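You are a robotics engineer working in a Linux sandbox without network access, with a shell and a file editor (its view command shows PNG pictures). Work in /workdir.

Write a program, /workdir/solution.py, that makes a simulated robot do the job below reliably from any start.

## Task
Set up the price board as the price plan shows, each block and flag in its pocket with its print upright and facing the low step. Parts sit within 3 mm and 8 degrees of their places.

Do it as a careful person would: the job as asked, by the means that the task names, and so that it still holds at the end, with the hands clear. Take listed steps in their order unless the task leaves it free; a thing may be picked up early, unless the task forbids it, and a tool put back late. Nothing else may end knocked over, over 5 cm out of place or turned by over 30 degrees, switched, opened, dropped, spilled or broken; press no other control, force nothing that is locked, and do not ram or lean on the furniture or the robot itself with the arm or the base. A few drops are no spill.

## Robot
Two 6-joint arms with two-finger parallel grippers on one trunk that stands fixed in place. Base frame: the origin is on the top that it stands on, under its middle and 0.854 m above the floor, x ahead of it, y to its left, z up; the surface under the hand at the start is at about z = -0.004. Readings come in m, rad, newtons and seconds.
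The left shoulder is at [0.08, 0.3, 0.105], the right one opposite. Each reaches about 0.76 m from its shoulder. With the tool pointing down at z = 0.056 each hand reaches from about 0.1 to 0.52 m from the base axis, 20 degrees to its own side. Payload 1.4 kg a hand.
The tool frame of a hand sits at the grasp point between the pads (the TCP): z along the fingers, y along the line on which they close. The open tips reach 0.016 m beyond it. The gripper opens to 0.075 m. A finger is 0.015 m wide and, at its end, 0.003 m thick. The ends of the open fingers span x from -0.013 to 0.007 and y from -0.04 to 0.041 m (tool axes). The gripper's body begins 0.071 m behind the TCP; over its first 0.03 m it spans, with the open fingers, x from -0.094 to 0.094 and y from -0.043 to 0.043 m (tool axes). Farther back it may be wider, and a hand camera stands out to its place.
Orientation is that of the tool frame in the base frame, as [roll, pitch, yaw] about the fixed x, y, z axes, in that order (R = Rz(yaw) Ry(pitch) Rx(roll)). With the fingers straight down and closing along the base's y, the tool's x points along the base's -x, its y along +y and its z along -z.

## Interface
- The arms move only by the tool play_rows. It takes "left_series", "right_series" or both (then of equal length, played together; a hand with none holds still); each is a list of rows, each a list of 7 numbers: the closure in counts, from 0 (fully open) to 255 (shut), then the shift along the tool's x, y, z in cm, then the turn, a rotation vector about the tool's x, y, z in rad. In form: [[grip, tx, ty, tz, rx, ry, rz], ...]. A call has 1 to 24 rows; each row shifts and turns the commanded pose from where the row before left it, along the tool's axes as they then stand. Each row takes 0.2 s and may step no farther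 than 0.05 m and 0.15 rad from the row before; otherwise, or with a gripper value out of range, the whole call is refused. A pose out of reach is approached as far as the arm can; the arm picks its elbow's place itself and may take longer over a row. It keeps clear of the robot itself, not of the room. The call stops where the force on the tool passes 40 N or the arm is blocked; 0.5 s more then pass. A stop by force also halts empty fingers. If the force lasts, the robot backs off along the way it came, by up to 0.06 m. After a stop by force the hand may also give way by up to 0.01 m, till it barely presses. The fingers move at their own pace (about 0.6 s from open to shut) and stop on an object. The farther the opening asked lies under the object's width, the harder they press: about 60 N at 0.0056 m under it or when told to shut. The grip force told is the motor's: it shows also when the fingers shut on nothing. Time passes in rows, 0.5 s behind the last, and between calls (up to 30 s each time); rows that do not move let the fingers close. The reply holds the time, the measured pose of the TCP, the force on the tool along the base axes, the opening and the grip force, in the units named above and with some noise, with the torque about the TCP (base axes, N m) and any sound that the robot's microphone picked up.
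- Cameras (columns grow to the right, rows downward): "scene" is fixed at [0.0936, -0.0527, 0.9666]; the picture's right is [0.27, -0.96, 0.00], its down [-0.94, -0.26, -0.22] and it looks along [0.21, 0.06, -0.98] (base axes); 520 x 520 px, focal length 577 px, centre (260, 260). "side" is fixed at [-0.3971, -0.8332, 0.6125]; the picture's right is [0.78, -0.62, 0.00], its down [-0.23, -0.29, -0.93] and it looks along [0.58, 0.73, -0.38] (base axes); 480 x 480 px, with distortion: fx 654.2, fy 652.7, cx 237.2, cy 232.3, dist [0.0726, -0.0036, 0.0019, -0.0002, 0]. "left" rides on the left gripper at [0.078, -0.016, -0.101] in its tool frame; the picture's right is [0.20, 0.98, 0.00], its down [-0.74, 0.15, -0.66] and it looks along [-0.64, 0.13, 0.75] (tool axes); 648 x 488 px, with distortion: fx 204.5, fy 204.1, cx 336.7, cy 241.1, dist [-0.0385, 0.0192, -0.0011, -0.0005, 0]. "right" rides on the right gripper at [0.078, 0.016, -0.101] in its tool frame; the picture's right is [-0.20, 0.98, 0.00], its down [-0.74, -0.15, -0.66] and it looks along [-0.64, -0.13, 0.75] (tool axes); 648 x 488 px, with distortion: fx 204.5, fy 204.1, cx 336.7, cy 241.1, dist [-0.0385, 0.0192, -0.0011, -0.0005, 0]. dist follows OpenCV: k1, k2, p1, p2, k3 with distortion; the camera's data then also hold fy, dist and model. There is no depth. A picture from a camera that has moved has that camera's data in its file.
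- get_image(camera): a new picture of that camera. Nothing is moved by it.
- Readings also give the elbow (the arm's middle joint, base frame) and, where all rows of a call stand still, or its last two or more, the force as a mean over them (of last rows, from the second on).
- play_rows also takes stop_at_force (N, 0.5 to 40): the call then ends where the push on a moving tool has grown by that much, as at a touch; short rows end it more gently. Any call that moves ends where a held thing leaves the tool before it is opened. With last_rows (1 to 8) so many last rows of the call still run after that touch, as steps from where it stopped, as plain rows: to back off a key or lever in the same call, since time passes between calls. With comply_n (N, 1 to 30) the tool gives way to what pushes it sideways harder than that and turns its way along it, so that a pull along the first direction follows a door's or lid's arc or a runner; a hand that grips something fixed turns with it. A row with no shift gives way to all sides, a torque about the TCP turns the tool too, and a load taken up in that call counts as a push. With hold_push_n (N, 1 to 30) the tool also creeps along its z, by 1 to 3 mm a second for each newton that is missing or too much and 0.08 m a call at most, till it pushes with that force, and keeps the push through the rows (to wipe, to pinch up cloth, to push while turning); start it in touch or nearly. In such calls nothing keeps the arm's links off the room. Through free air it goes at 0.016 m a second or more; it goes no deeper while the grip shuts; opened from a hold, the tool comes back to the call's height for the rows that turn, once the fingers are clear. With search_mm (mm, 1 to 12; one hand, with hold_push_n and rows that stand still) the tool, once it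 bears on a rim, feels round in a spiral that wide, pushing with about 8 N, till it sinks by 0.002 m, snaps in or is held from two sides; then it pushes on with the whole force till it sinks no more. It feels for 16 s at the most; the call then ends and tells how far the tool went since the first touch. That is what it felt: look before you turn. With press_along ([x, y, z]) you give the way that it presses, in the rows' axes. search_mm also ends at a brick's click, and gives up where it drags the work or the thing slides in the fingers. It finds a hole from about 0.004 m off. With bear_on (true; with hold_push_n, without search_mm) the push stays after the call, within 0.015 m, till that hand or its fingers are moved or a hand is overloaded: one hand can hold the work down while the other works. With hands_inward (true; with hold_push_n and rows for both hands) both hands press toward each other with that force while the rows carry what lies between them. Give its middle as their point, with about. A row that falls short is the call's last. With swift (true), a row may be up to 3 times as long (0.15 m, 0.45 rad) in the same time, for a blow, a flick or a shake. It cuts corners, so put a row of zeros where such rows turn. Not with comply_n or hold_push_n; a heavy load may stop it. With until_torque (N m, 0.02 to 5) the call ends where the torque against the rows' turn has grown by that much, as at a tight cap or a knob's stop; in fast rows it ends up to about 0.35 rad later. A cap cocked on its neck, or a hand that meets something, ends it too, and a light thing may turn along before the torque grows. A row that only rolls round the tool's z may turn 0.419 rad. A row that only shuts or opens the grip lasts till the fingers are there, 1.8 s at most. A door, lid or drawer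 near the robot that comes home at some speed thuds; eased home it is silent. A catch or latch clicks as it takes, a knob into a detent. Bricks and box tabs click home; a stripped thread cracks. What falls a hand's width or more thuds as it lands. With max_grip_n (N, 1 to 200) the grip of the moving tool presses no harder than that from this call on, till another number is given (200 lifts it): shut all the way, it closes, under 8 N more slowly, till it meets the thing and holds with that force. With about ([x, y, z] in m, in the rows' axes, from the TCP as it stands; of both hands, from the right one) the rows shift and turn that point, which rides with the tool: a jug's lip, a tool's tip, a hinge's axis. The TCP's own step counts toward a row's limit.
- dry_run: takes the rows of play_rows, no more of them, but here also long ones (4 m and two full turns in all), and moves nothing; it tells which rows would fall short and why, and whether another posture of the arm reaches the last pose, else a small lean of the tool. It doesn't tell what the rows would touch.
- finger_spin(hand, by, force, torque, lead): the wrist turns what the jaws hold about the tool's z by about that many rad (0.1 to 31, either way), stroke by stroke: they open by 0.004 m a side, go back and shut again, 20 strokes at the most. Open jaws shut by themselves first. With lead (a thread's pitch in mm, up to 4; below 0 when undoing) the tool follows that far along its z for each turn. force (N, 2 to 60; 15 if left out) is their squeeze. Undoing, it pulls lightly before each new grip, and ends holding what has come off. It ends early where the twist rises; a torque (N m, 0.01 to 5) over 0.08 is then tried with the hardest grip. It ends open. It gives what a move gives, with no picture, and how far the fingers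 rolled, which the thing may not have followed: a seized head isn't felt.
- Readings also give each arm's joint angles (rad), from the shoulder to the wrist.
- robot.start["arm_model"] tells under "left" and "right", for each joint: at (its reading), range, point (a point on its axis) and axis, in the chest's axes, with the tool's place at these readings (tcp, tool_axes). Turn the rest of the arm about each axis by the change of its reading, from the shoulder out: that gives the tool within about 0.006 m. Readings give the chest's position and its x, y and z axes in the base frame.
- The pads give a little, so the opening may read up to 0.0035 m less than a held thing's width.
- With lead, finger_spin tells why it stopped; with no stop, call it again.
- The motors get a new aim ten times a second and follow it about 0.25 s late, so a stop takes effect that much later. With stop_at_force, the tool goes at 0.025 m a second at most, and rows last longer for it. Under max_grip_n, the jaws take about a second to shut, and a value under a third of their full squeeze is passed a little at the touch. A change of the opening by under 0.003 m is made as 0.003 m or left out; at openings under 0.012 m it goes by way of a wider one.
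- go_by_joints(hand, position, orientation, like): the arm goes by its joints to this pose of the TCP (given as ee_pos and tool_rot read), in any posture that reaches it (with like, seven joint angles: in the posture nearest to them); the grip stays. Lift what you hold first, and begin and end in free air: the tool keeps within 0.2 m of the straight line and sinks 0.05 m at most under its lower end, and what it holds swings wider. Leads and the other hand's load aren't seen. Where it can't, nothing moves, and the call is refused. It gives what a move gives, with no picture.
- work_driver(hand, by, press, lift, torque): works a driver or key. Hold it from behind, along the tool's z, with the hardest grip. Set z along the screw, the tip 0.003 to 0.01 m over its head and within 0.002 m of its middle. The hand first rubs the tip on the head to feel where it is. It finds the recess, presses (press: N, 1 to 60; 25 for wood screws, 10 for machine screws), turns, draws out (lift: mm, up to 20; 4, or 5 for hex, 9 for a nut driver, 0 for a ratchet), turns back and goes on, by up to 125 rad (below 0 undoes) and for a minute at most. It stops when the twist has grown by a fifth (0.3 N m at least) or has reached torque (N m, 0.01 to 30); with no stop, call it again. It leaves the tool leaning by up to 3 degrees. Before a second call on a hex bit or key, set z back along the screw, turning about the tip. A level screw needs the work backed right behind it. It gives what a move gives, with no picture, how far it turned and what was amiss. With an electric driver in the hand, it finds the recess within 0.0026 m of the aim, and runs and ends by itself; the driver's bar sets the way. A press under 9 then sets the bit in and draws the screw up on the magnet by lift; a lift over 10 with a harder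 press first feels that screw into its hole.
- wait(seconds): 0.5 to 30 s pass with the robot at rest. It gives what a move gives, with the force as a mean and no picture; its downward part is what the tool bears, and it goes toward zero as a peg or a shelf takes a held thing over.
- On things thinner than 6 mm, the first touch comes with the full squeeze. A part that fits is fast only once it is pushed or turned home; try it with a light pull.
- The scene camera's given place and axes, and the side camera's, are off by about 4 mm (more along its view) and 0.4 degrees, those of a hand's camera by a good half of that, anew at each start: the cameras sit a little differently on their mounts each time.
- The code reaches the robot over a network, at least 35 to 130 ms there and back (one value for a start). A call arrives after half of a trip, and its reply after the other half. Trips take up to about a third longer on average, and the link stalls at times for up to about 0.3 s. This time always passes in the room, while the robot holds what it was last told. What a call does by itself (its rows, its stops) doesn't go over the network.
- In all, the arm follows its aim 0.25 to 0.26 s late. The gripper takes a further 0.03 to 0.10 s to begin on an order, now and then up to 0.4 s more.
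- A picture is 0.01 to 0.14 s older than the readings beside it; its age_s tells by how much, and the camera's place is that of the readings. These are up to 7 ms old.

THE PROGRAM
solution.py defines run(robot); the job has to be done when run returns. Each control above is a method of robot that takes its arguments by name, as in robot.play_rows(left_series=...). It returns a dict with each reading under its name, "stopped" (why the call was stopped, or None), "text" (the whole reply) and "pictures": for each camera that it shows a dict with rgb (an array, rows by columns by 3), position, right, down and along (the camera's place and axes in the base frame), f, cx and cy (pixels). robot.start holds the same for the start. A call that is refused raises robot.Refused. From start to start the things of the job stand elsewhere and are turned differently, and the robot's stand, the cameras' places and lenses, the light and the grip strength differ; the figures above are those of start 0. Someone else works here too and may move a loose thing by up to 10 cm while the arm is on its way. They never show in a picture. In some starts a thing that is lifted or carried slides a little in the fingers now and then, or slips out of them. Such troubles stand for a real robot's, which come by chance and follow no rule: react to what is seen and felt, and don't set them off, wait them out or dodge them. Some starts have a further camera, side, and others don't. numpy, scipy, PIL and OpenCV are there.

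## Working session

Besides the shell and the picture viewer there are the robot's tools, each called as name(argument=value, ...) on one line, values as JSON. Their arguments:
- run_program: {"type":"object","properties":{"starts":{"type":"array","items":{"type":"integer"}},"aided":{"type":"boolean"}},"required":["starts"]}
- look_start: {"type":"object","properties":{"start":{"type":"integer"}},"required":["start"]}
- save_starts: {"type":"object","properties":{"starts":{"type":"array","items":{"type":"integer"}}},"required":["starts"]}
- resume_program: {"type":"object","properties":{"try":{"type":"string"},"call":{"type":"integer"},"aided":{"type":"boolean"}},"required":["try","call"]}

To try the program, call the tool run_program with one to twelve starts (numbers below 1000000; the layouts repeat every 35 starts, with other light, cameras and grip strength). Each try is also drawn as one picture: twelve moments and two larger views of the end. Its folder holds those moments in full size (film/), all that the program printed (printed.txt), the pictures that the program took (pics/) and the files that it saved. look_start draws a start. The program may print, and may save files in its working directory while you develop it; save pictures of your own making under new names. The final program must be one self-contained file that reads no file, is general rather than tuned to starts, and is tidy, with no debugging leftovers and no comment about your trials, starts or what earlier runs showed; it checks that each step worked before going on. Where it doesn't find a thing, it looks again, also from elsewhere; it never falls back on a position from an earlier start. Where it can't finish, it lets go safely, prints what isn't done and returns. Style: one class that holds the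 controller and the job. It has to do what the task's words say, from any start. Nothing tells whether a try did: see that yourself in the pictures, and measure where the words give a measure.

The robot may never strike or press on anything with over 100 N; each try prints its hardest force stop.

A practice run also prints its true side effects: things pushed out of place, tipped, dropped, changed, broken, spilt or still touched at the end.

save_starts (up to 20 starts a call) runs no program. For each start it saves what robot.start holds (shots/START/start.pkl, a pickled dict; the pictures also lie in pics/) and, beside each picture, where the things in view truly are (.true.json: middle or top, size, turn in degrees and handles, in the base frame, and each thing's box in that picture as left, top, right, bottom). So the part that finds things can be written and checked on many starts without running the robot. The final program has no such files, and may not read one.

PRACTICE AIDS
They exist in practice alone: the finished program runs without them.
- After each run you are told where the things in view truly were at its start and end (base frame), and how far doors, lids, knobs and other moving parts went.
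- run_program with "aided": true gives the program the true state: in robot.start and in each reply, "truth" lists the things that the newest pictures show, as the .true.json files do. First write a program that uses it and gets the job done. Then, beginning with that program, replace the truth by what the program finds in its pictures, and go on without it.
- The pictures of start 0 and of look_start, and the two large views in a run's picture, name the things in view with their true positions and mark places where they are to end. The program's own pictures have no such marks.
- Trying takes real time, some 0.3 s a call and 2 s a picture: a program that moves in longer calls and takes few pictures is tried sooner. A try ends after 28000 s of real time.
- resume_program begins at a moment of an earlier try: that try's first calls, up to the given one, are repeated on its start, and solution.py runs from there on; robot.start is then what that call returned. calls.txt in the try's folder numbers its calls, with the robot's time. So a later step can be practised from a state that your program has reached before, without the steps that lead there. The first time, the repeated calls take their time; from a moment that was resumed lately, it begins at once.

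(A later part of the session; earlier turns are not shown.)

run_program(starts=[48,49,50,52,53,55,56,58,61,62,63,64])

```text
start 48: the program ran to its end; ended at 652 s after 465 calls; force stops 0; side effects: none; picture: runs/015_start48/film.png
truly, at the start (base frame, m): strudel name block middle [0.464, 0.005, 0.018], turned -85.0 degrees; number block middle [0.283, 0.152, 0.018], turned -85.0 degrees; number block middle [0.342, 0.156, 0.018], turned -85.0 degrees; number block middle [0.455, 0.221, 0.018], turned -85.0 degrees; rolls name block middle [0.472, -0.089, 0.018], turned -85.0 degrees; number block middle [0.22, 0.203, 0.018], turned -85.0 degrees; number block middle [0.279, 0.207, 0.018], turned -85.0 degrees; number block middle [0.396, 0.217, 0.018], turned -85.0 degrees; bagels name block middle [0.457, 0.1, 0.018], turned -85.0 degrees; number block middle [0.401, 0.161, 0.018], turned -85.0 degrees; number block middle [0.224, 0.147, 0.018], turned -85.0 degrees; number block middle [0.337, 0.212, 0.018], turned -85.0 degrees; sale flag middle [0.448, -0.192, 0.024], turned -85.0 degrees; new flag middle [0.507, -0.187, 0.024], turned -85.0 degrees; shop scale tare button middle [0.347, 0.357, 0.058], slid to -0.0 (shut 0.0, open 0.002); rusk pouch middle [0.364, -0.319, 0.004], turned -87.0 degrees
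truly, at the end (base frame, m): strudel name block middle [0.24, -0.051, 0.028], turned -85.0 degrees; number block middle [0.247, -0.135, 0.028], turned -86.0 degrees; number block middle [0.345, -0.16, 0.044], turned -86.0 degrees; number block middle [0.252, -0.2, 0.028], turned -86.0 degrees; rolls name block middle [0.287, -0.047, 0.036], turned -85.0 degrees; number block middle [0.294, -0.131, 0.036], turned -86.0 degrees; number block middle [0.296, -0.164, 0.036], turned -86.0 degrees; number block middle [0.3, -0.196, 0.036], turned -86.0 degrees; bagels name block middle [0.335, -0.043, 0.044], turned -85.0 degrees; number block middle [0.341, -0.128, 0.044], turned -86.0 degrees; number block middle [0.25, -0.168, 0.028], turned -85.0 degrees; number block middle [0.347, -0.192, 0.044], turned -86.0 degrees; sale flag middle [0.377, -0.056, 0.054], turned -85.0 degrees; new flag middle [0.385, -0.157, 0.054], turned -86.0 degrees; shop scale tare button middle [0.347, 0.357, 0.058], slid to -0.0 (shut 0.0, open 0.002); rusk pouch middle [0.373, -0.433, 0.005], turned -82.0 degrees
truly, parts that move: shop scale tare button slides from 0 (shut) to 2 (open) mm: -0 at the start, -0 to -0 on the way, -0 at the end

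start 49: the program ran to its end; ended at 592 s after 422 calls; force stops 0; side effects: none; picture: runs/015_start49/film.png
truly, at the start (base frame, m): strudel name block middle [0.437, 0.07, 0.023], turned -80.0 degrees; number block middle [0.242, 0.197, 0.023], turned -80.0 degrees; number block middle [0.3, 0.208, 0.023], turned -80.0 degrees; number block middle [0.406, 0.284, 0.023], turned -80.0 degrees; rolls name block middle [0.454, -0.024, 0.023], turned -80.0 degrees; number block middle [0.174, 0.242, 0.023], turned -80.0 degrees; number block middle [0.232, 0.252, 0.023], turned -80.0 degrees; number block middle [0.348, 0.273, 0.023], turned -80.0 degrees; bagels name block middle [0.42, 0.163, 0.023], turned -80.0 degrees; number block middle [0.358, 0.218, 0.023], turned -80.0 degrees; number block middle [0.184, 0.187, 0.023], turned -80.0 degrees; number block middle [0.29, 0.263, 0.023], turned -80.0 degrees; sale flag middle [0.44, -0.128, 0.029], turned -80.0 degrees; new flag middle [0.499, -0.117, 0.029], turned -80.0 degrees; rusk pouch middle [0.37, -0.263, 0.01], turned -82.0 degrees; rusk pouch middle [0.39, -0.375, 0.01], turned -77.0 degrees
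truly, at the end (base frame, m): strudel name block middle [0.22, -0.01, 0.033], turned -79.0 degrees; number block middle [0.235, -0.092, 0.033], turned -79.0 degrees; number block middle [0.335, -0.107, 0.049], turned -80.0 degrees; number block middle [0.245, -0.156, 0.033], turned -80.0 degrees; rolls name block middle [0.267, -0.001, 0.041], turned -79.0 degrees; number block middle [0.281, -0.083, 0.041], turned -80.0 degrees; number block middle [0.287, -0.114, 0.041], turned -80.0 degrees; number block middle [0.292, -0.147, 0.041], turned -80.0 degrees; bagels name block middle [0.314, 0.009, 0.049], turned -79.0 degrees; number block middle [0.328, -0.075, 0.049], turned -80.0 degrees; number block middle [0.24, -0.122, 0.033], turned -80.0 degrees; number block middle [0.34, -0.138, 0.049], turned -80.0 degrees; sale flag middle [0.356, -0.001, 0.059], turned -80.0 degrees; new flag middle [0.374, -0.099, 0.059], turned -80.0 degrees; shop scale tare button middle [0.286, 0.408, 0.063], slid to -0.0 (shut 0.0, open 0.002); rusk pouch middle [0.39, -0.375, 0.01], turned -77.0 degrees
truly, parts that move: shop scale tare button slides from 0 (shut) to 2 (open) mm: -0 at the start, -0 to -0 on the way, -0 at the end

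start 50: the program ran to its end; ended at 635 s after 447 calls; force stops 0; side effects: none; picture: runs/015_start50/film.png
truly, at the start (base frame, m): strudel name block middle [0.473, 0.024, 0.018], turned -86.0 degrees; number block middle [0.294, 0.173, 0.018], turned -86.0 degrees; number block middle [0.353, 0.176, 0.018], turned -86.0 degrees; number block middle [0.467, 0.24, 0.018], turned -86.0 degrees; rolls name block middle [0.479, -0.071, 0.018], turned -86.0 degrees; number block middle [0.231, 0.225, 0.018], turned -86.0 degrees; number block middle [0.29, 0.228, 0.018], turned -86.0 degrees; number block middle [0.408, 0.236, 0.018], turned -86.0 degrees; bagels name block middle [0.466, 0.119, 0.018], turned -86.0 degrees; number block middle [0.411, 0.18, 0.018], turned -86.0 degrees; number block middle [0.235, 0.169, 0.018], turned -86.0 degrees; number block middle [0.349, 0.232, 0.018], turned -86.0 degrees; sale flag middle [0.453, -0.173, 0.024], turned -86.0 degrees; new flag middle [0.513, -0.169, 0.024], turned -86.0 degrees; shop scale tare button middle [0.361, 0.377, 0.058], slid to -0.0 (shut 0.0, open 0.002); rusk pouch middle [0.368, -0.299, 0.004], turned -88.0 degrees
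truly, at the end (base frame, m): strudel name block middle [0.247, -0.029, 0.028], turned -86.0 degrees; number block middle [0.253, -0.114, 0.028], turned -86.0 degrees; number block middle [0.351, -0.14, 0.044], turned -86.0 degrees; number block middle [0.257, -0.177, 0.028], turned -86.0 degrees; rolls name block middle [0.296, -0.027, 0.036], turned -87.0 degrees; number block middle [0.3, -0.111, 0.036], turned -86.0 degrees; number block middle [0.302, -0.143, 0.036], turned -87.0 degrees; number block middle [0.305, -0.174, 0.036], turned -86.0 degrees; bagels name block middle [0.344, -0.024, 0.044], turned -86.0 degrees; number block middle [0.348, -0.107, 0.044], turned -87.0 degrees; number block middle [0.255, -0.146, 0.028], turned -86.0 degrees; number block middle [0.353, -0.171, 0.044], turned -87.0 degrees; sale flag middle [0.385, -0.038, 0.054], turned -86.0 degrees; new flag middle [0.391, -0.136, 0.054], turned -86.0 degrees; shop scale tare button middle [0.361, 0.377, 0.058], slid to -0.0 (shut 0.0, open 0.002); rusk pouch middle [0.375, -0.413, 0.005], turned -83.0 degrees
truly, parts that move: shop scale tare button slides from 0 (shut) to 2 (open) mm: -0 at the start, -0 to -0 on the way, -0 at the end

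start 52: the program ran to its end; ended at 625 s after 447 calls; force stops 0; side effects: none; picture: runs/015_start52/film.png
truly, at the start (base frame, m): strudel name block middle [0.476, 0.038, 0.017], turned -85.0 degrees; number block middle [0.295, 0.183, 0.017], turned -85.0 degrees; number block middle [0.353, 0.188, 0.017], turned -85.0 degrees; number block middle [0.466, 0.253, 0.017], turned -85.0 degrees; rolls name block middle [0.484, -0.057, 0.017], turned -85.0 degrees; number block middle [0.231, 0.234, 0.017], turned -85.0 degrees; number block middle [0.29, 0.239, 0.017], turned -85.0 degrees; number block middle [0.408, 0.249, 0.017], turned -85.0 degrees; bagels name block middle [0.468, 0.132, 0.017], turned -85.0 degrees; number block middle [0.412, 0.193, 0.017], turned -85.0 degrees; number block middle [0.236, 0.178, 0.017], turned -85.0 degrees; number block middle [0.349, 0.244, 0.017], turned -85.0 degrees; sale flag middle [0.46, -0.159, 0.023], turned -85.0 degrees; new flag middle [0.52, -0.154, 0.023], turned -85.0 degrees; shop scale tare button middle [0.358, 0.389, 0.058], slid to -0.0 (shut 0.0, open 0.002); rusk pouch middle [0.377, -0.287, 0.004], turned -87.0 degrees
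truly, at the end (base frame, m): strudel name block middle [0.252, -0.02, 0.027], turned -85.0 degrees; number block middle [0.258, -0.105, 0.027], turned -85.0 degrees; number block middle [0.358, -0.127, 0.043], turned -85.0 degrees; number block middle [0.265, -0.168, 0.027], turned -86.0 degrees; rolls name block middle [0.3, -0.016, 0.035], turned -86.0 degrees; number block middle [0.306, -0.1, 0.035], turned -85.0 degrees; number block middle [0.31, -0.132, 0.035], turned -85.0 degrees; number block middle [0.312, -0.164, 0.035], turned -85.0 degrees; bagels name block middle [0.348, -0.011, 0.043], turned -85.0 degrees; number block middle [0.354, -0.095, 0.043], turned -85.0 degrees; number block middle [0.261, -0.135, 0.027], turned -86.0 degrees; number block middle [0.36, -0.16, 0.043], turned -85.0 degrees; sale flag middle [0.389, -0.026, 0.053], turned -86.0 degrees; new flag middle [0.398, -0.125, 0.053], turned -86.0 degrees; shop scale tare button middle [0.358, 0.389, 0.058], slid to -0.0 (shut 0.0, open 0.002); rusk pouch middle [0.387, -0.401, 0.005], turned -82.0 degrees
truly, parts that move: shop scale tare button slides from 0 (shut) to 2 (open) mm: -0 at the start, -0 to -0 on the way, -0 at the end

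start 53: the program ran to its end; ended at 675 s after 462 calls; force stops 0; side effects: none; picture: runs/015_start53/film.png
truly, at the start (base frame, m): strudel name block middle [0.477, 0.024, 0.021], turned -84.0 degrees; number block middle [0.292, 0.165, 0.021], turned -84.0 degrees; number block middle [0.351, 0.171, 0.021], turned -84.0 degrees; number block middle [0.462, 0.24, 0.021], turned -84.0 degrees; rolls name block middle [0.488, -0.07, 0.021], turned -84.0 degrees; number block middle [0.227, 0.214, 0.021], turned -84.0 degrees; number block middle [0.286, 0.22, 0.021], turned -84.0 degrees; number block middle [0.403, 0.233, 0.021], turned -84.0 degrees; bagels name block middle [0.467, 0.118, 0.021], turned -84.0 degrees; number block middle [0.409, 0.178, 0.021], turned -84.0 degrees; number block middle [0.233, 0.158, 0.021], turned -84.0 degrees; number block middle [0.345, 0.227, 0.021], turned -84.0 degrees; sale flag middle [0.467, -0.173, 0.027], turned -84.0 degrees; new flag middle [0.526, -0.167, 0.027], turned -84.0 degrees; shop scale tare button middle [0.35, 0.372, 0.061], slid to -0.0 (shut 0.0, open 0.002); rusk pouch middle [0.387, -0.303, 0.008], turned -86.0 degrees
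truly, at the end (base frame, m): strudel name block middle [0.255, -0.039, 0.031], turned -83.0 degrees; number block middle [0.265, -0.122, 0.031], turned -84.0 degrees; number block middle [0.363, -0.145, 0.047], turned -83.0 degrees; number block middle [0.271, -0.187, 0.031], turned -84.0 degrees; rolls name block middle [0.303, -0.035, 0.039], turned -84.0 degrees; number block middle [0.311, -0.118, 0.039], turned -84.0 degrees; number block middle [0.315, -0.15, 0.039], turned -84.0 degrees; number block middle [0.318, -0.181, 0.039], turned -84.0 degrees; bagels name block middle [0.35, -0.028, 0.047], turned -83.0 degrees; number block middle [0.359, -0.112, 0.047], turned -84.0 degrees; number block middle [0.268, -0.155, 0.031], turned -84.0 degrees; number block middle [0.367, -0.177, 0.047], turned -84.0 degrees; sale flag middle [0.392, -0.041, 0.057], turned -84.0 degrees; new flag middle [0.402, -0.139, 0.057], turned -84.0 degrees; shop scale tare button middle [0.35, 0.372, 0.061], slid to -0.0 (shut 0.0, open 0.002); rusk pouch middle [0.4, -0.417, 0.008], turned -81.0 degrees
truly, parts that move: shop scale tare button slides from 0 (shut) to 2 (open) mm: -0 at the start, -0 to -0 on the way, -0 at the end

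start 55: the program ran to its end; ended at 589 s after 413 calls; force stops 0; side effects: none; picture: runs/015_start55/film.png
truly, at the start (base frame, m): strudel name block middle [0.445, 0.041, 0.016], turned -82.0 degrees; number block middle [0.255, 0.174, 0.016], turned -82.0 degrees; number block middle [0.313, 0.183, 0.016], turned -82.0 degrees; number block middle [0.422, 0.255, 0.016], turned -82.0 degrees; rolls name block middle [0.459, -0.053, 0.016], turned -82.0 degrees; number block middle [0.188, 0.221, 0.016], turned -82.0 degrees; number block middle [0.247, 0.23, 0.016], turned -82.0 degrees; number block middle [0.363, 0.247, 0.016], turned -82.0 degrees; bagels name block middle [0.432, 0.135, 0.016], turned -82.0 degrees; number block middle [0.372, 0.191, 0.016], turned -82.0 degrees; number block middle [0.197, 0.166, 0.016], turned -82.0 degrees; number block middle [0.305, 0.238, 0.016], turned -82.0 degrees; sale flag middle [0.442, -0.157, 0.022], turned -82.0 degrees; new flag middle [0.502, -0.148, 0.022], turned -82.0 degrees; rusk pouch middle [0.368, -0.289, 0.003], turned -84.0 degrees; shop scale tare button middle [0.305, 0.384, 0.056], slid to -0.0 (shut 0.0, open 0.002)
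truly, at the end (base frame, m): strudel name block middle [0.225, -0.031, 0.026], turned -82.0 degrees; number block middle [0.239, -0.115, 0.026], turned -82.0 degrees; number block middle [0.338, -0.132, 0.042], turned -82.0 degrees; number block middle [0.248, -0.177, 0.026], turned -81.0 degrees; rolls name block middle [0.273, -0.025, 0.034], turned -82.0 degrees; number block middle [0.285, -0.107, 0.034], turned -82.0 degrees; number block middle [0.29, -0.139, 0.034], turned -81.0 degrees; number block middle [0.295, -0.171, 0.034], turned -81.0 degrees; bagels name block middle [0.321, -0.016, 0.042], turned -81.0 degrees; number block middle [0.334, -0.1, 0.042], turned -82.0 degrees; number block middle [0.242, -0.147, 0.026], turned -81.0 degrees; number block middle [0.343, -0.164, 0.042], turned -81.0 degrees; sale flag middle [0.363, -0.028, 0.052], turned -82.0 degrees; new flag middle [0.377, -0.125, 0.052], turned -81.0 degrees; shop scale tare button middle [0.305, 0.384, 0.056], slid to -0.0 (shut 0.0, open 0.002); rusk pouch middle [0.385, -0.403, 0.003], turned -79.0 degrees
truly, parts that move: shop scale tare button slides from 0 (shut) to 2 (open) mm: -0 at the start, -0 to -0 on the way, -0 at the end

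start 56: the program ran to its end; ended at 651 s after 455 calls; force stops 0; side effects: none; picture: runs/015_start56/film.png
truly, at the start (base frame, m): strudel name block middle [0.484, -0.039, 0.023], turned -95.0 degrees; number block middle [0.328, 0.133, 0.023], turned -95.0 degrees; number block middle [0.387, 0.129, 0.023], turned -95.0 degrees; number block middle [0.509, 0.175, 0.023], turned -95.0 degrees; rolls name block middle [0.476, -0.134, 0.023], turned -95.0 degrees; number block middle [0.273, 0.194, 0.023], turned -95.0 degrees; number block middle [0.332, 0.189, 0.023], turned -95.0 degrees; number block middle [0.45, 0.18, 0.023], turned -95.0 degrees; bagels name block middle [0.491, 0.055, 0.023], turned -95.0 degrees; number block middle [0.446, 0.124, 0.023], turned -95.0 degrees; number block middle [0.269, 0.138, 0.023], turned -95.0 degrees; number block middle [0.391, 0.185, 0.023], turned -95.0 degrees; sale flag middle [0.437, -0.231, 0.029], turned -95.0 degrees; new flag middle [0.496, -0.236, 0.029], turned -95.0 degrees; shop scale tare button middle [0.424, 0.326, 0.063], slid to -0.0 (shut 0.0, open 0.002); rusk pouch middle [0.334, -0.344, 0.01], turned -97.0 degrees
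truly, at the end (base frame, m): strudel name block middle [0.254, -0.061, 0.033], turned -95.0 degrees; number block middle [0.247, -0.143, 0.033], turned -95.0 degrees; number block middle [0.34, -0.184, 0.049], turned -95.0 degrees; number block middle [0.242, -0.209, 0.033], turned -95.0 degrees; rolls name block middle [0.301, -0.065, 0.041], turned -95.0 degrees; number block middle [0.295, -0.148, 0.041], turned -95.0 degrees; number block middle [0.293, -0.18, 0.041], turned -95.0 degrees; number block middle [0.29, -0.211, 0.041], turned -94.0 degrees; bagels name block middle [0.35, -0.067, 0.049], turned -94.0 degrees; number block middle [0.343, -0.151, 0.049], turned -95.0 degrees; number block middle [0.245, -0.176, 0.033], turned -94.0 degrees; number block middle [0.337, -0.216, 0.049], turned -95.0 degrees; sale flag middle [0.388, -0.088, 0.059], turned -95.0 degrees; new flag middle [0.381, -0.187, 0.059], turned -95.0 degrees; rusk pouch middle [0.325, -0.458, 0.01], turned -92.0 degrees; rusk pouch middle [0.334, -0.344, 0.01], turned -97.0 degrees
truly, parts that move: shop scale tare button slides from 0 (shut) to 2 (open) mm: -0 at the start, -0 to -0 on the way, -0 at the end

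start 58: the program ran to its end; ended at 611 s after 441 calls; force stops 0; side effects: none; picture: runs/015_start58/film.png
truly, at the start (base frame, m): strudel name block middle [0.443, 0.037, 0.021], turned -84.0 degrees; number block middle [0.259, 0.179, 0.021], turned -84.0 degrees; number block middle [0.317, 0.185, 0.021], turned -84.0 degrees; number block middle [0.429, 0.253, 0.021], turned -84.0 degrees; rolls name block middle [0.452, -0.057, 0.021], turned -84.0 degrees; number block middle [0.194, 0.229, 0.021], turned -84.0 degrees; number block middle [0.253, 0.235, 0.021], turned -84.0 degrees; number block middle [0.37, 0.247, 0.021], turned -84.0 degrees; bagels name block middle [0.433, 0.132, 0.021], turned -84.0 degrees; number block middle [0.376, 0.191, 0.021], turned -84.0 degrees; number block middle [0.2, 0.173, 0.021], turned -84.0 degrees; number block middle [0.312, 0.241, 0.021], turned -84.0 degrees; sale flag middle [0.431, -0.16, 0.027], turned -84.0 degrees; new flag middle [0.49, -0.154, 0.027], turned -84.0 degrees; shop scale tare button middle [0.318, 0.386, 0.061], slid to -0.0 (shut 0.0, open 0.002); rusk pouch middle [0.35, -0.289, 0.008], turned -86.0 degrees
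truly, at the end (base frame, m): strudel name block middle [0.22, -0.024, 0.031], turned -84.0 degrees; number block middle [0.228, -0.109, 0.031], turned -84.0 degrees; number block middle [0.328, -0.131, 0.047], turned -84.0 degrees; number block middle [0.234, -0.172, 0.031], turned -84.0 degrees; rolls name block middle [0.268, -0.02, 0.039], turned -85.0 degrees; number block middle [0.275, -0.104, 0.039], turned -84.0 degrees; number block middle [0.279, -0.135, 0.039], turned -84.0 degrees; number block middle [0.283, -0.167, 0.039], turned -84.0 degrees; bagels name block middle [0.316, -0.016, 0.047], turned -84.0 degrees; number block middle [0.324, -0.099, 0.047], turned -84.0 degrees; number block middle [0.231, -0.14, 0.031], turned -85.0 degrees; number block middle [0.331, -0.163, 0.047], turned -84.0 degrees; sale flag middle [0.356, -0.027, 0.057], turned -85.0 degrees; new flag middle [0.366, -0.126, 0.057], turned -84.0 degrees; shop scale tare button middle [0.318, 0.386, 0.061], slid to -0.0 (shut 0.0, open 0.002); rusk pouch middle [0.362, -0.403, 0.008], turned -81.0 degrees
truly, parts that move: shop scale tare button slides from 0 (shut) to 2 (open) mm: -0 at the start, -0 to -0 on the way, -0 at the end

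start 61: the program ran to its end; ended at 656 s after 472 calls; force stops 0; side effects: none; picture: runs/015_start61/film.png
truly, at the start (base frame, m): strudel name block middle [0.474, -0.073, 0.02], turned -96.0 degrees; number block middle [0.321, 0.103, 0.02], turned -96.0 degrees; number block middle [0.38, 0.097, 0.02], turned -96.0 degrees; number block middle [0.503, 0.141, 0.02], turned -96.0 degrees; rolls name block middle [0.464, -0.167, 0.02], turned -96.0 degrees; number block middle [0.268, 0.165, 0.02], turned -96.0 degrees; number block middle [0.327, 0.159, 0.02], turned -96.0 degrees; number block middle [0.444, 0.147, 0.02], turned -96.0 degrees; bagels name block middle [0.483, 0.022, 0.02], turned -96.0 degrees; number block middle [0.439, 0.091, 0.02], turned -96.0 degrees; number block middle [0.263, 0.109, 0.02], turned -96.0 degrees; number block middle [0.386, 0.153, 0.02], turned -96.0 degrees; sale flag middle [0.423, -0.264, 0.026], turned -96.0 degrees; new flag middle [0.482, -0.27, 0.026], turned -96.0 degrees; shop scale tare button middle [0.421, 0.294, 0.06], slid to -0.0 (shut 0.0, open 0.002); rusk pouch middle [0.318, -0.374, 0.006], turned -98.0 degrees
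truly, at the end (base frame, m): strudel name block middle [0.243, -0.09, 0.03], turned -96.0 degrees; number block middle [0.234, -0.172, 0.03], turned -96.0 degrees; number block middle [0.327, -0.215, 0.046], turned -96.0 degrees; number block middle [0.228, -0.237, 0.03], turned -95.0 degrees; rolls name block middle [0.29, -0.094, 0.038], turned -96.0 degrees; number block middle [0.282, -0.178, 0.038], turned -95.0 degrees; number block middle [0.279, -0.21, 0.038], turned -95.0 degrees; number block middle [0.275, -0.242, 0.038], turned -96.0 degrees; bagels name block middle [0.339, -0.099, 0.046], turned -95.0 degrees; number block middle [0.33, -0.182, 0.046], turned -96.0 degrees; number block middle [0.232, -0.205, 0.03], turned -95.0 degrees; number block middle [0.323, -0.247, 0.046], turned -95.0 degrees; sale flag middle [0.377, -0.119, 0.056], turned -96.0 degrees; new flag middle [0.367, -0.219, 0.056], turned -96.0 degrees; rusk pouch middle [0.318, -0.374, 0.006], turned -98.0 degrees; rusk pouch middle [0.307, -0.488, 0.007], turned -93.0 degrees
truly, parts that move: shop scale tare button slides from 0 (shut) to 2 (open) mm: -0 at the start, -0 to -0 on the way, -0 at the end

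start 62: the program ran to its end; ended at 489 s after 371 calls; force stops 0; side effects: none; picture: runs/015_start62/film.png
truly, at the start (base frame, m): strudel name block middle [0.453, -0.129, 0.018], turned -102.0 degrees; number block middle [0.321, 0.063, 0.018], turned -102.0 degrees; number block middle [0.379, 0.051, 0.018], turned -102.0 degrees; number block middle [0.506, 0.081, 0.018], turned -102.0 degrees; rolls name block middle [0.433, -0.222, 0.018], turned -102.0 degrees; number block middle [0.275, 0.13, 0.018], turned -102.0 degrees; number block middle [0.333, 0.118, 0.018], turned -102.0 degrees; number block middle [0.448, 0.093, 0.018], turned -102.0 degrees; bagels name block middle [0.473, -0.036, 0.018], turned -102.0 degrees; number block middle [0.436, 0.038, 0.018], turned -102.0 degrees; number block middle [0.263, 0.076, 0.018], turned -102.0 degrees; number block middle [0.39, 0.106, 0.018], turned -102.0 degrees; sale flag middle [0.38, -0.313, 0.024], turned -102.0 degrees; new flag middle [0.439, -0.325, 0.024], turned -102.0 degrees; shop scale tare button middle [0.442, 0.242, 0.058], slid to -0.0 (shut 0.0, open 0.002); price board middle [0.27, -0.197, 0.026], turned -102.0 degrees
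truly, at the end (base frame, m): strudel name block middle [0.221, -0.119, 0.028], turned -102.0 degrees; number block middle [0.204, -0.201, 0.028], turned -102.0 degrees; number block middle [0.291, -0.253, 0.044], turned -102.0 degrees; number block middle [0.191, -0.265, 0.028], turned -102.0 degrees; rolls name block middle [0.268, -0.13, 0.036], turned -103.0 degrees; number block middle [0.251, -0.211, 0.036], turned -102.0 degrees; number block middle [0.244, -0.243, 0.036], turned -102.0 degrees; number block middle [0.237, -0.274, 0.036], turned -102.0 degrees; bagels name block middle [0.316, -0.14, 0.044], turned -103.0 degrees; number block middle [0.298, -0.222, 0.044], turned -102.0 degrees; number block middle [0.198, -0.233, 0.028], turned -102.0 degrees; number block middle [0.285, -0.283, 0.044], turned -102.0 degrees; sale flag middle [0.352, -0.163, 0.054], turned -102.0 degrees; new flag middle [0.331, -0.261, 0.054], turned -102.0 degrees; rusk pouch middle [0.264, -0.411, 0.005], turned -104.0 degrees; rusk pouch middle [0.24, -0.523, 0.005], turned -99.0 degrees
truly, parts that move: shop scale tare button slides from 0 (shut) to 2 (open) mm: -0 at the start, -0 to -0 on the way, -0 at the end

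start 63: the program ran to its end; ended at 628 s after 448 calls; force stops 0; side effects: none; picture: runs/015_start63/film.png
truly, at the start (base frame, m): strudel name block middle [0.473, 0.029, 0.018], turned -83.0 degrees; number block middle [0.287, 0.169, 0.018], turned -83.0 degrees; number block middle [0.345, 0.176, 0.018], turned -83.0 degrees; number block middle [0.456, 0.245, 0.018], turned -83.0 degrees; rolls name block middle [0.484, -0.065, 0.018], turned -83.0 degrees; number block middle [0.222, 0.218, 0.018], turned -83.0 degrees; number block middle [0.28, 0.224, 0.018], turned -83.0 degrees; number block middle [0.397, 0.238, 0.018], turned -83.0 degrees; bagels name block middle [0.462, 0.124, 0.018], turned -83.0 degrees; number block middle [0.404, 0.182, 0.018], turned -83.0 degrees; number block middle [0.228, 0.162, 0.018], turned -83.0 degrees; number block middle [0.339, 0.231, 0.018], turned -83.0 degrees; sale flag middle [0.464, -0.168, 0.024], turned -83.0 degrees; new flag middle [0.523, -0.161, 0.024], turned -83.0 degrees; shop scale tare button middle [0.344, 0.377, 0.058], slid to -0.0 (shut 0.0, open 0.002); rusk pouch middle [0.385, -0.298, 0.005], turned -85.0 degrees
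truly, at the end (base frame, m): strudel name block middle [0.25, -0.035, 0.028], turned -83.0 degrees; number block middle [0.261, -0.12, 0.028], turned -83.0 degrees; number block middle [0.36, -0.14, 0.044], turned -84.0 degrees; number block middle [0.267, -0.183, 0.028], turned -84.0 degrees; rolls name block middle [0.299, -0.031, 0.036], turned -83.0 degrees; number block middle [0.308, -0.113, 0.036], turned -84.0 degrees; number block middle [0.312, -0.146, 0.036], turned -83.0 degrees; number block middle [0.315, -0.178, 0.036], turned -84.0 degrees; bagels name block middle [0.347, -0.024, 0.044], turned -83.0 degrees; number block middle [0.355, -0.108, 0.044], turned -83.0 degrees; number block middle [0.265, -0.152, 0.028], turned -84.0 degrees; number block middle [0.364, -0.172, 0.044], turned -84.0 degrees; sale flag middle [0.388, -0.037, 0.054], turned -84.0 degrees; new flag middle [0.399, -0.135, 0.054], turned -84.0 degrees; shop scale tare button middle [0.344, 0.377, 0.058], slid to -0.0 (shut 0.0, open 0.002); rusk pouch middle [0.398, -0.412, 0.006], turned -80.0 degrees
truly, parts that move: shop scale tare button slides from 0 (shut) to 2 (open) mm: -0 at the start, -0 to -0 on the way, -0 at the end

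start 64: the program ran to its end; ended at 623 s after 450 calls; force stops 0; side effects: none; picture: runs/015_start64/film.png
truly, at the start (base frame, m): strudel name block middle [0.447, 0.025, 0.019], turned -85.0 degrees; number block middle [0.265, 0.17, 0.019], turned -85.0 degrees; number block middle [0.324, 0.175, 0.019], turned -85.0 degrees; number block middle [0.437, 0.24, 0.019], turned -85.0 degrees; rolls name block middle [0.454, -0.07, 0.019], turned -85.0 degrees; number block middle [0.202, 0.221, 0.019], turned -85.0 degrees; number block middle [0.261, 0.226, 0.019], turned -85.0 degrees; number block middle [0.379, 0.236, 0.019], turned -85.0 degrees; bagels name block middle [0.439, 0.119, 0.019], turned -85.0 degrees; number block middle [0.383, 0.18, 0.019], turned -85.0 degrees; number block middle [0.207, 0.166, 0.019], turned -85.0 degrees; number block middle [0.32, 0.231, 0.019], turned -85.0 degrees; sale flag middle [0.431, -0.172, 0.025], turned -85.0 degrees; new flag middle [0.49, -0.168, 0.025], turned -85.0 degrees; shop scale tare button middle [0.329, 0.376, 0.059], slid to -0.0 (shut 0.0, open 0.002); rusk pouch middle [0.348, -0.3, 0.006], turned -87.0 degrees
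truly, at the end (base frame, m): strudel name block middle [0.223, -0.032, 0.029], turned -85.0 degrees; number block middle [0.229, -0.116, 0.029], turned -85.0 degrees; number block middle [0.328, -0.141, 0.045], turned -84.0 degrees; number block middle [0.234, -0.181, 0.029], turned -85.0 degrees; rolls name block middle [0.27, -0.029, 0.037], turned -85.0 degrees; number block middle [0.278, -0.113, 0.037], turned -85.0 degrees; number block middle [0.28, -0.145, 0.037], turned -85.0 degrees; number block middle [0.282, -0.177, 0.037], turned -86.0 degrees; bagels name block middle [0.318, -0.025, 0.045], turned -85.0 degrees; number block middle [0.326, -0.108, 0.045], turned -85.0 degrees; number block middle [0.232, -0.149, 0.029], turned -85.0 degrees; number block middle [0.331, -0.173, 0.045], turned -85.0 degrees; sale flag middle [0.359, -0.037, 0.055], turned -85.0 degrees; new flag middle [0.368, -0.137, 0.055], turned -85.0 degrees; shop scale tare button middle [0.329, 0.376, 0.059], slid to -0.0 (shut 0.0, open 0.002); rusk pouch middle [0.357, -0.414, 0.007], turned -82.0 degrees
truly, parts that move: shop scale tare button slides from 0 (shut) to 2 (open) mm: -0 at the start, -0 to -0 on the way, -0 at the end
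```

```bash
cd /workdir; ls runs/015_start48 runs/015_start48/film; wc -c runs/015_*/printed.txt | tail -13; ls runs/015_start48/pics | tail -4; du -sh runs; df -h /workdir | tail -1; cp solution.py tmp/final_015.py
```

```text
runs/015_start48:
calls.txt
film
film.png
pics
printed.txt
solution.py

runs/015_start48/film:
00_0s.png
01_23s.png
02_61s.png
03_86s.png
04_108s.png
05_157s.png
06_194s.png
07_269s.png
08_345s.png
09_431s.png
10_597s.png
11_652s.png
0 runs/015_start48/printed.txt
0 runs/015_start49/printed.txt
0 runs/015_start50/printed.txt
0 runs/015_start52/printed.txt
0 runs/015_start53/printed.txt
0 runs/015_start55/printed.txt
0 runs/015_start56/printed.txt
0 runs/015_start58/printed.txt
0 runs/015_start61/printed.txt
0 runs/015_start62/printed.txt
0 runs/015_start63/printed.txt
0 runs/015_start64/printed.txt
0 total
510_left.json
510_left.png
512_left.json
512_left.png
1.9G	runs
/dev/vda        252G  4.0G   78G   5% /
```

View /workdir/runs/015_start53/film.png

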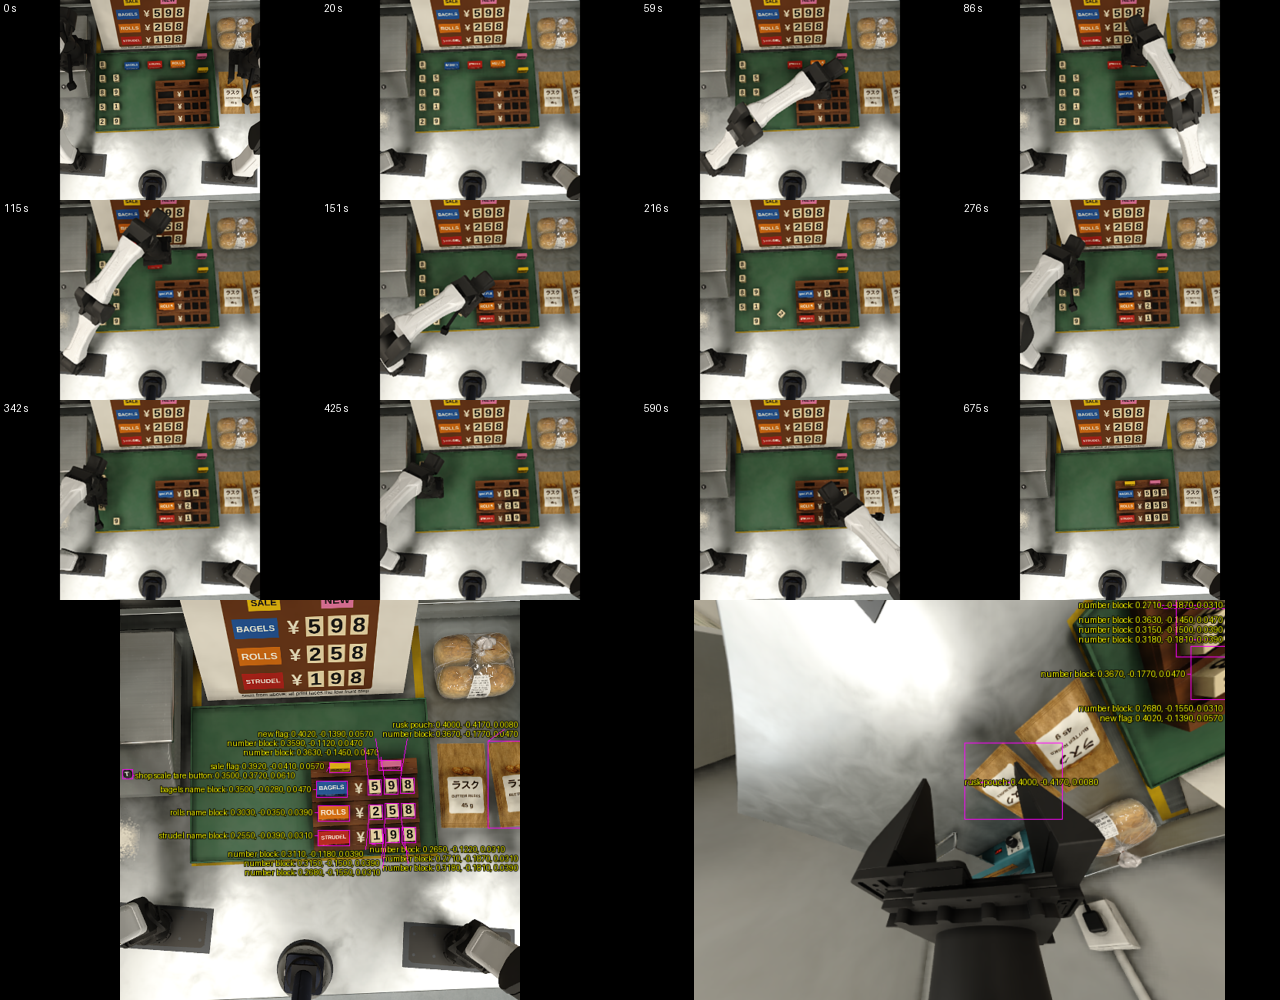

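```bash
cd /workdir && head -5 runs/015_start48/calls.txt | cut -c1-250; cat runs/015_*/calls.txt | sed -E 's/[0-9.]+/N/g' | cut -c1-120 | sort | uniq -c | sort -rn | head -12
cat > tmp/ends.py <<'E'
import sys,glob,cv2,numpy as np
ims=[]
for d in sorted(glob.glob(f'/workdir/runs/{sys.argv[1]}_*')):
    im=cv2.imread(sorted(glob.glob(d+'/film/*.png'))[-1])[0:310,100:420]
    im=cv2.resize(im,None,fx=1.25,fy=1.25,interpolation=cv2.INTER_CUBIC)
    ims.append(cv2.putText(im,d.split('start')[-1],(4,375),0,.7,(0,0,255),2))
while len(ims)%4: ims.append(ims[0]*0)
cv2.imwrite('/workdir/tmp/m0.png',np.vstack([np.hstack(ims[i:i+4]) for i in range(0,len(ims),4)]))
E
python3 tmp/ends.py 015
```

```text
1 1.0 s play_rows
2 3.0 s play_rows
3 4.0 s play_rows
4 6.0 s play_rows
5 6.1 s get_image
   3617 N N s play_rows
   1170 N N s get_image
    506 N N s dry_run
```

View /workdir/tmp/m0.png

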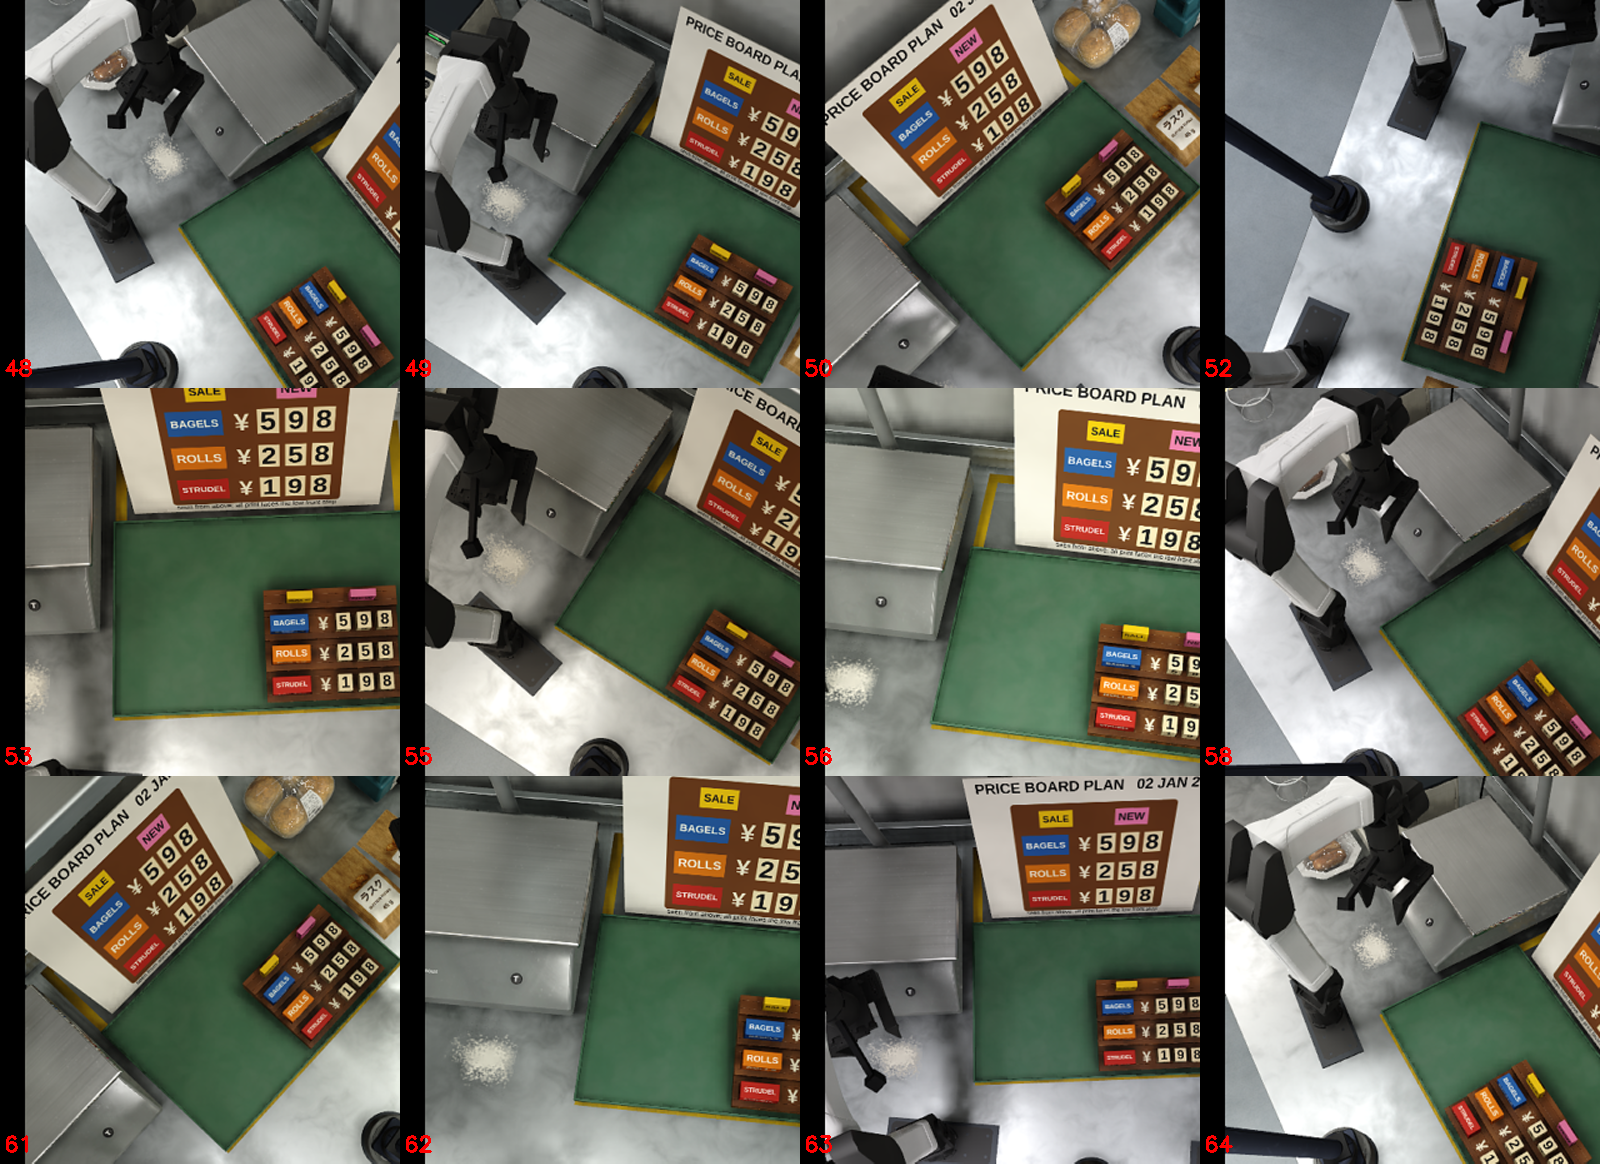

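```bash
cd /workdir && cat > tmp/meas.py <<'E'
import numpy as np,sys
P=np.array([(-66,-64),(18,-64),(50,32),(82,-64),(-66,-16),(18,-16),(50,-16),(82,-16),(-66,32),(18,32),(50,-64),(82,32),(-50,72),(50,72)],float)
p=P[:,0]+1j*P[:,1]
for l in sys.stdin:
    v=list(map(float,l.split())); q=np.array(v[1::2])+1j*np.array(v[2::2])
    r=((q-q.mean())*np.conj(p-p.mean())).sum(); r/=abs(r)
    print(int(v[0]),'yaw %.1f worst %.1f mm'%(np.degrees(np.angle(r)),abs(q-q.mean()-r*(p-p.mean())).max()))
E
python3 tmp/meas.py <<'E'
48 240 -51 247 -135 345 -160 252 -200 287 -47 294 -131 296 -164 300 -196 335 -43 341 -128 250 -168 347 -192 377 -56 385 -157
49 220 -10 235 -92 335 -107 245 -156 267 -1 281 -83 287 -114 292 -147 314 9 328 -75 240 -122 340 -138 356 -1 374 -99
50 247 -29 253 -114 351 -140 257 -177 296 -27 300 -111 302 -143 305 -174 344 -24 348 -107 255 -146 353 -171 385 -38 391 -136
52 252 -20 258 -105 358 -127 265 -168 300 -16 306 -100 310 -132 312 -164 348 -11 354 -95 261 -135 360 -160 389 -26 398 -125
53 255 -39 265 -122 363 -145 271 -187 303 -35 311 -118 315 -150 318 -181 350 -28 359 -112 268 -155 367 -177 392 -41 402 -139
55 225 -31 239 -115 338 -132 248 -177 273 -25 285 -107 290 -139 295 -171 321 -16 334 -100 242 -147 343 -164 363 -28 377 -125
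56 254 -61 247 -143 340 -184 242 -209 301 -65 295 -148 293 -180 290 -211 350 -67 343 -151 245 -176 337 -216 388 -88 381 -187
58 220 -24 228 -109 328 -131 234 -172 268 -20 275 -104 279 -135 283 -167 316 -16 324 -99 231 -140 331 -163 356 -27 366 -126
61 243 -90 234 -172 327 -215 228 -237 290 -94 282 -178 279 -210 275 -242 339 -99 330 -182 232 -205 323 -247 377 -119 367 -219
62 221 -119 204 -201 291 -253 191 -265 268 -130 251 -211 244 -243 237 -274 316 -140 298 -222 198 -233 285 -283 352 -163 331 -261
63 250 -35 261 -120 360 -140 267 -183 299 -31 308 -113 312 -146 315 -178 347 -24 355 -108 265 -152 364 -172 388 -37 399 -135
64 223 -32 229 -116 328 -141 234 -181 270 -29 278 -113 280 -145 282 -177 318 -25 326 -108 232 -149 331 -173 359 -37 368 -137
E
```

```text
48 yaw -85.3 worst 1.2 mm
49 yaw -79.9 worst 1.3 mm
50 yaw -86.4 worst 1.1 mm
52 yaw -85.2 worst 1.5 mm
53 yaw -83.8 worst 1.4 mm
55 yaw -81.4 worst 1.3 mm
56 yaw -94.6 worst 1.2 mm
58 yaw -84.3 worst 1.1 mm
61 yaw -95.8 worst 1.1 mm
62 yaw -102.0 worst 1.1 mm
63 yaw -83.4 worst 1.3 mm
64 yaw -85.2 worst 1.1 mm
```

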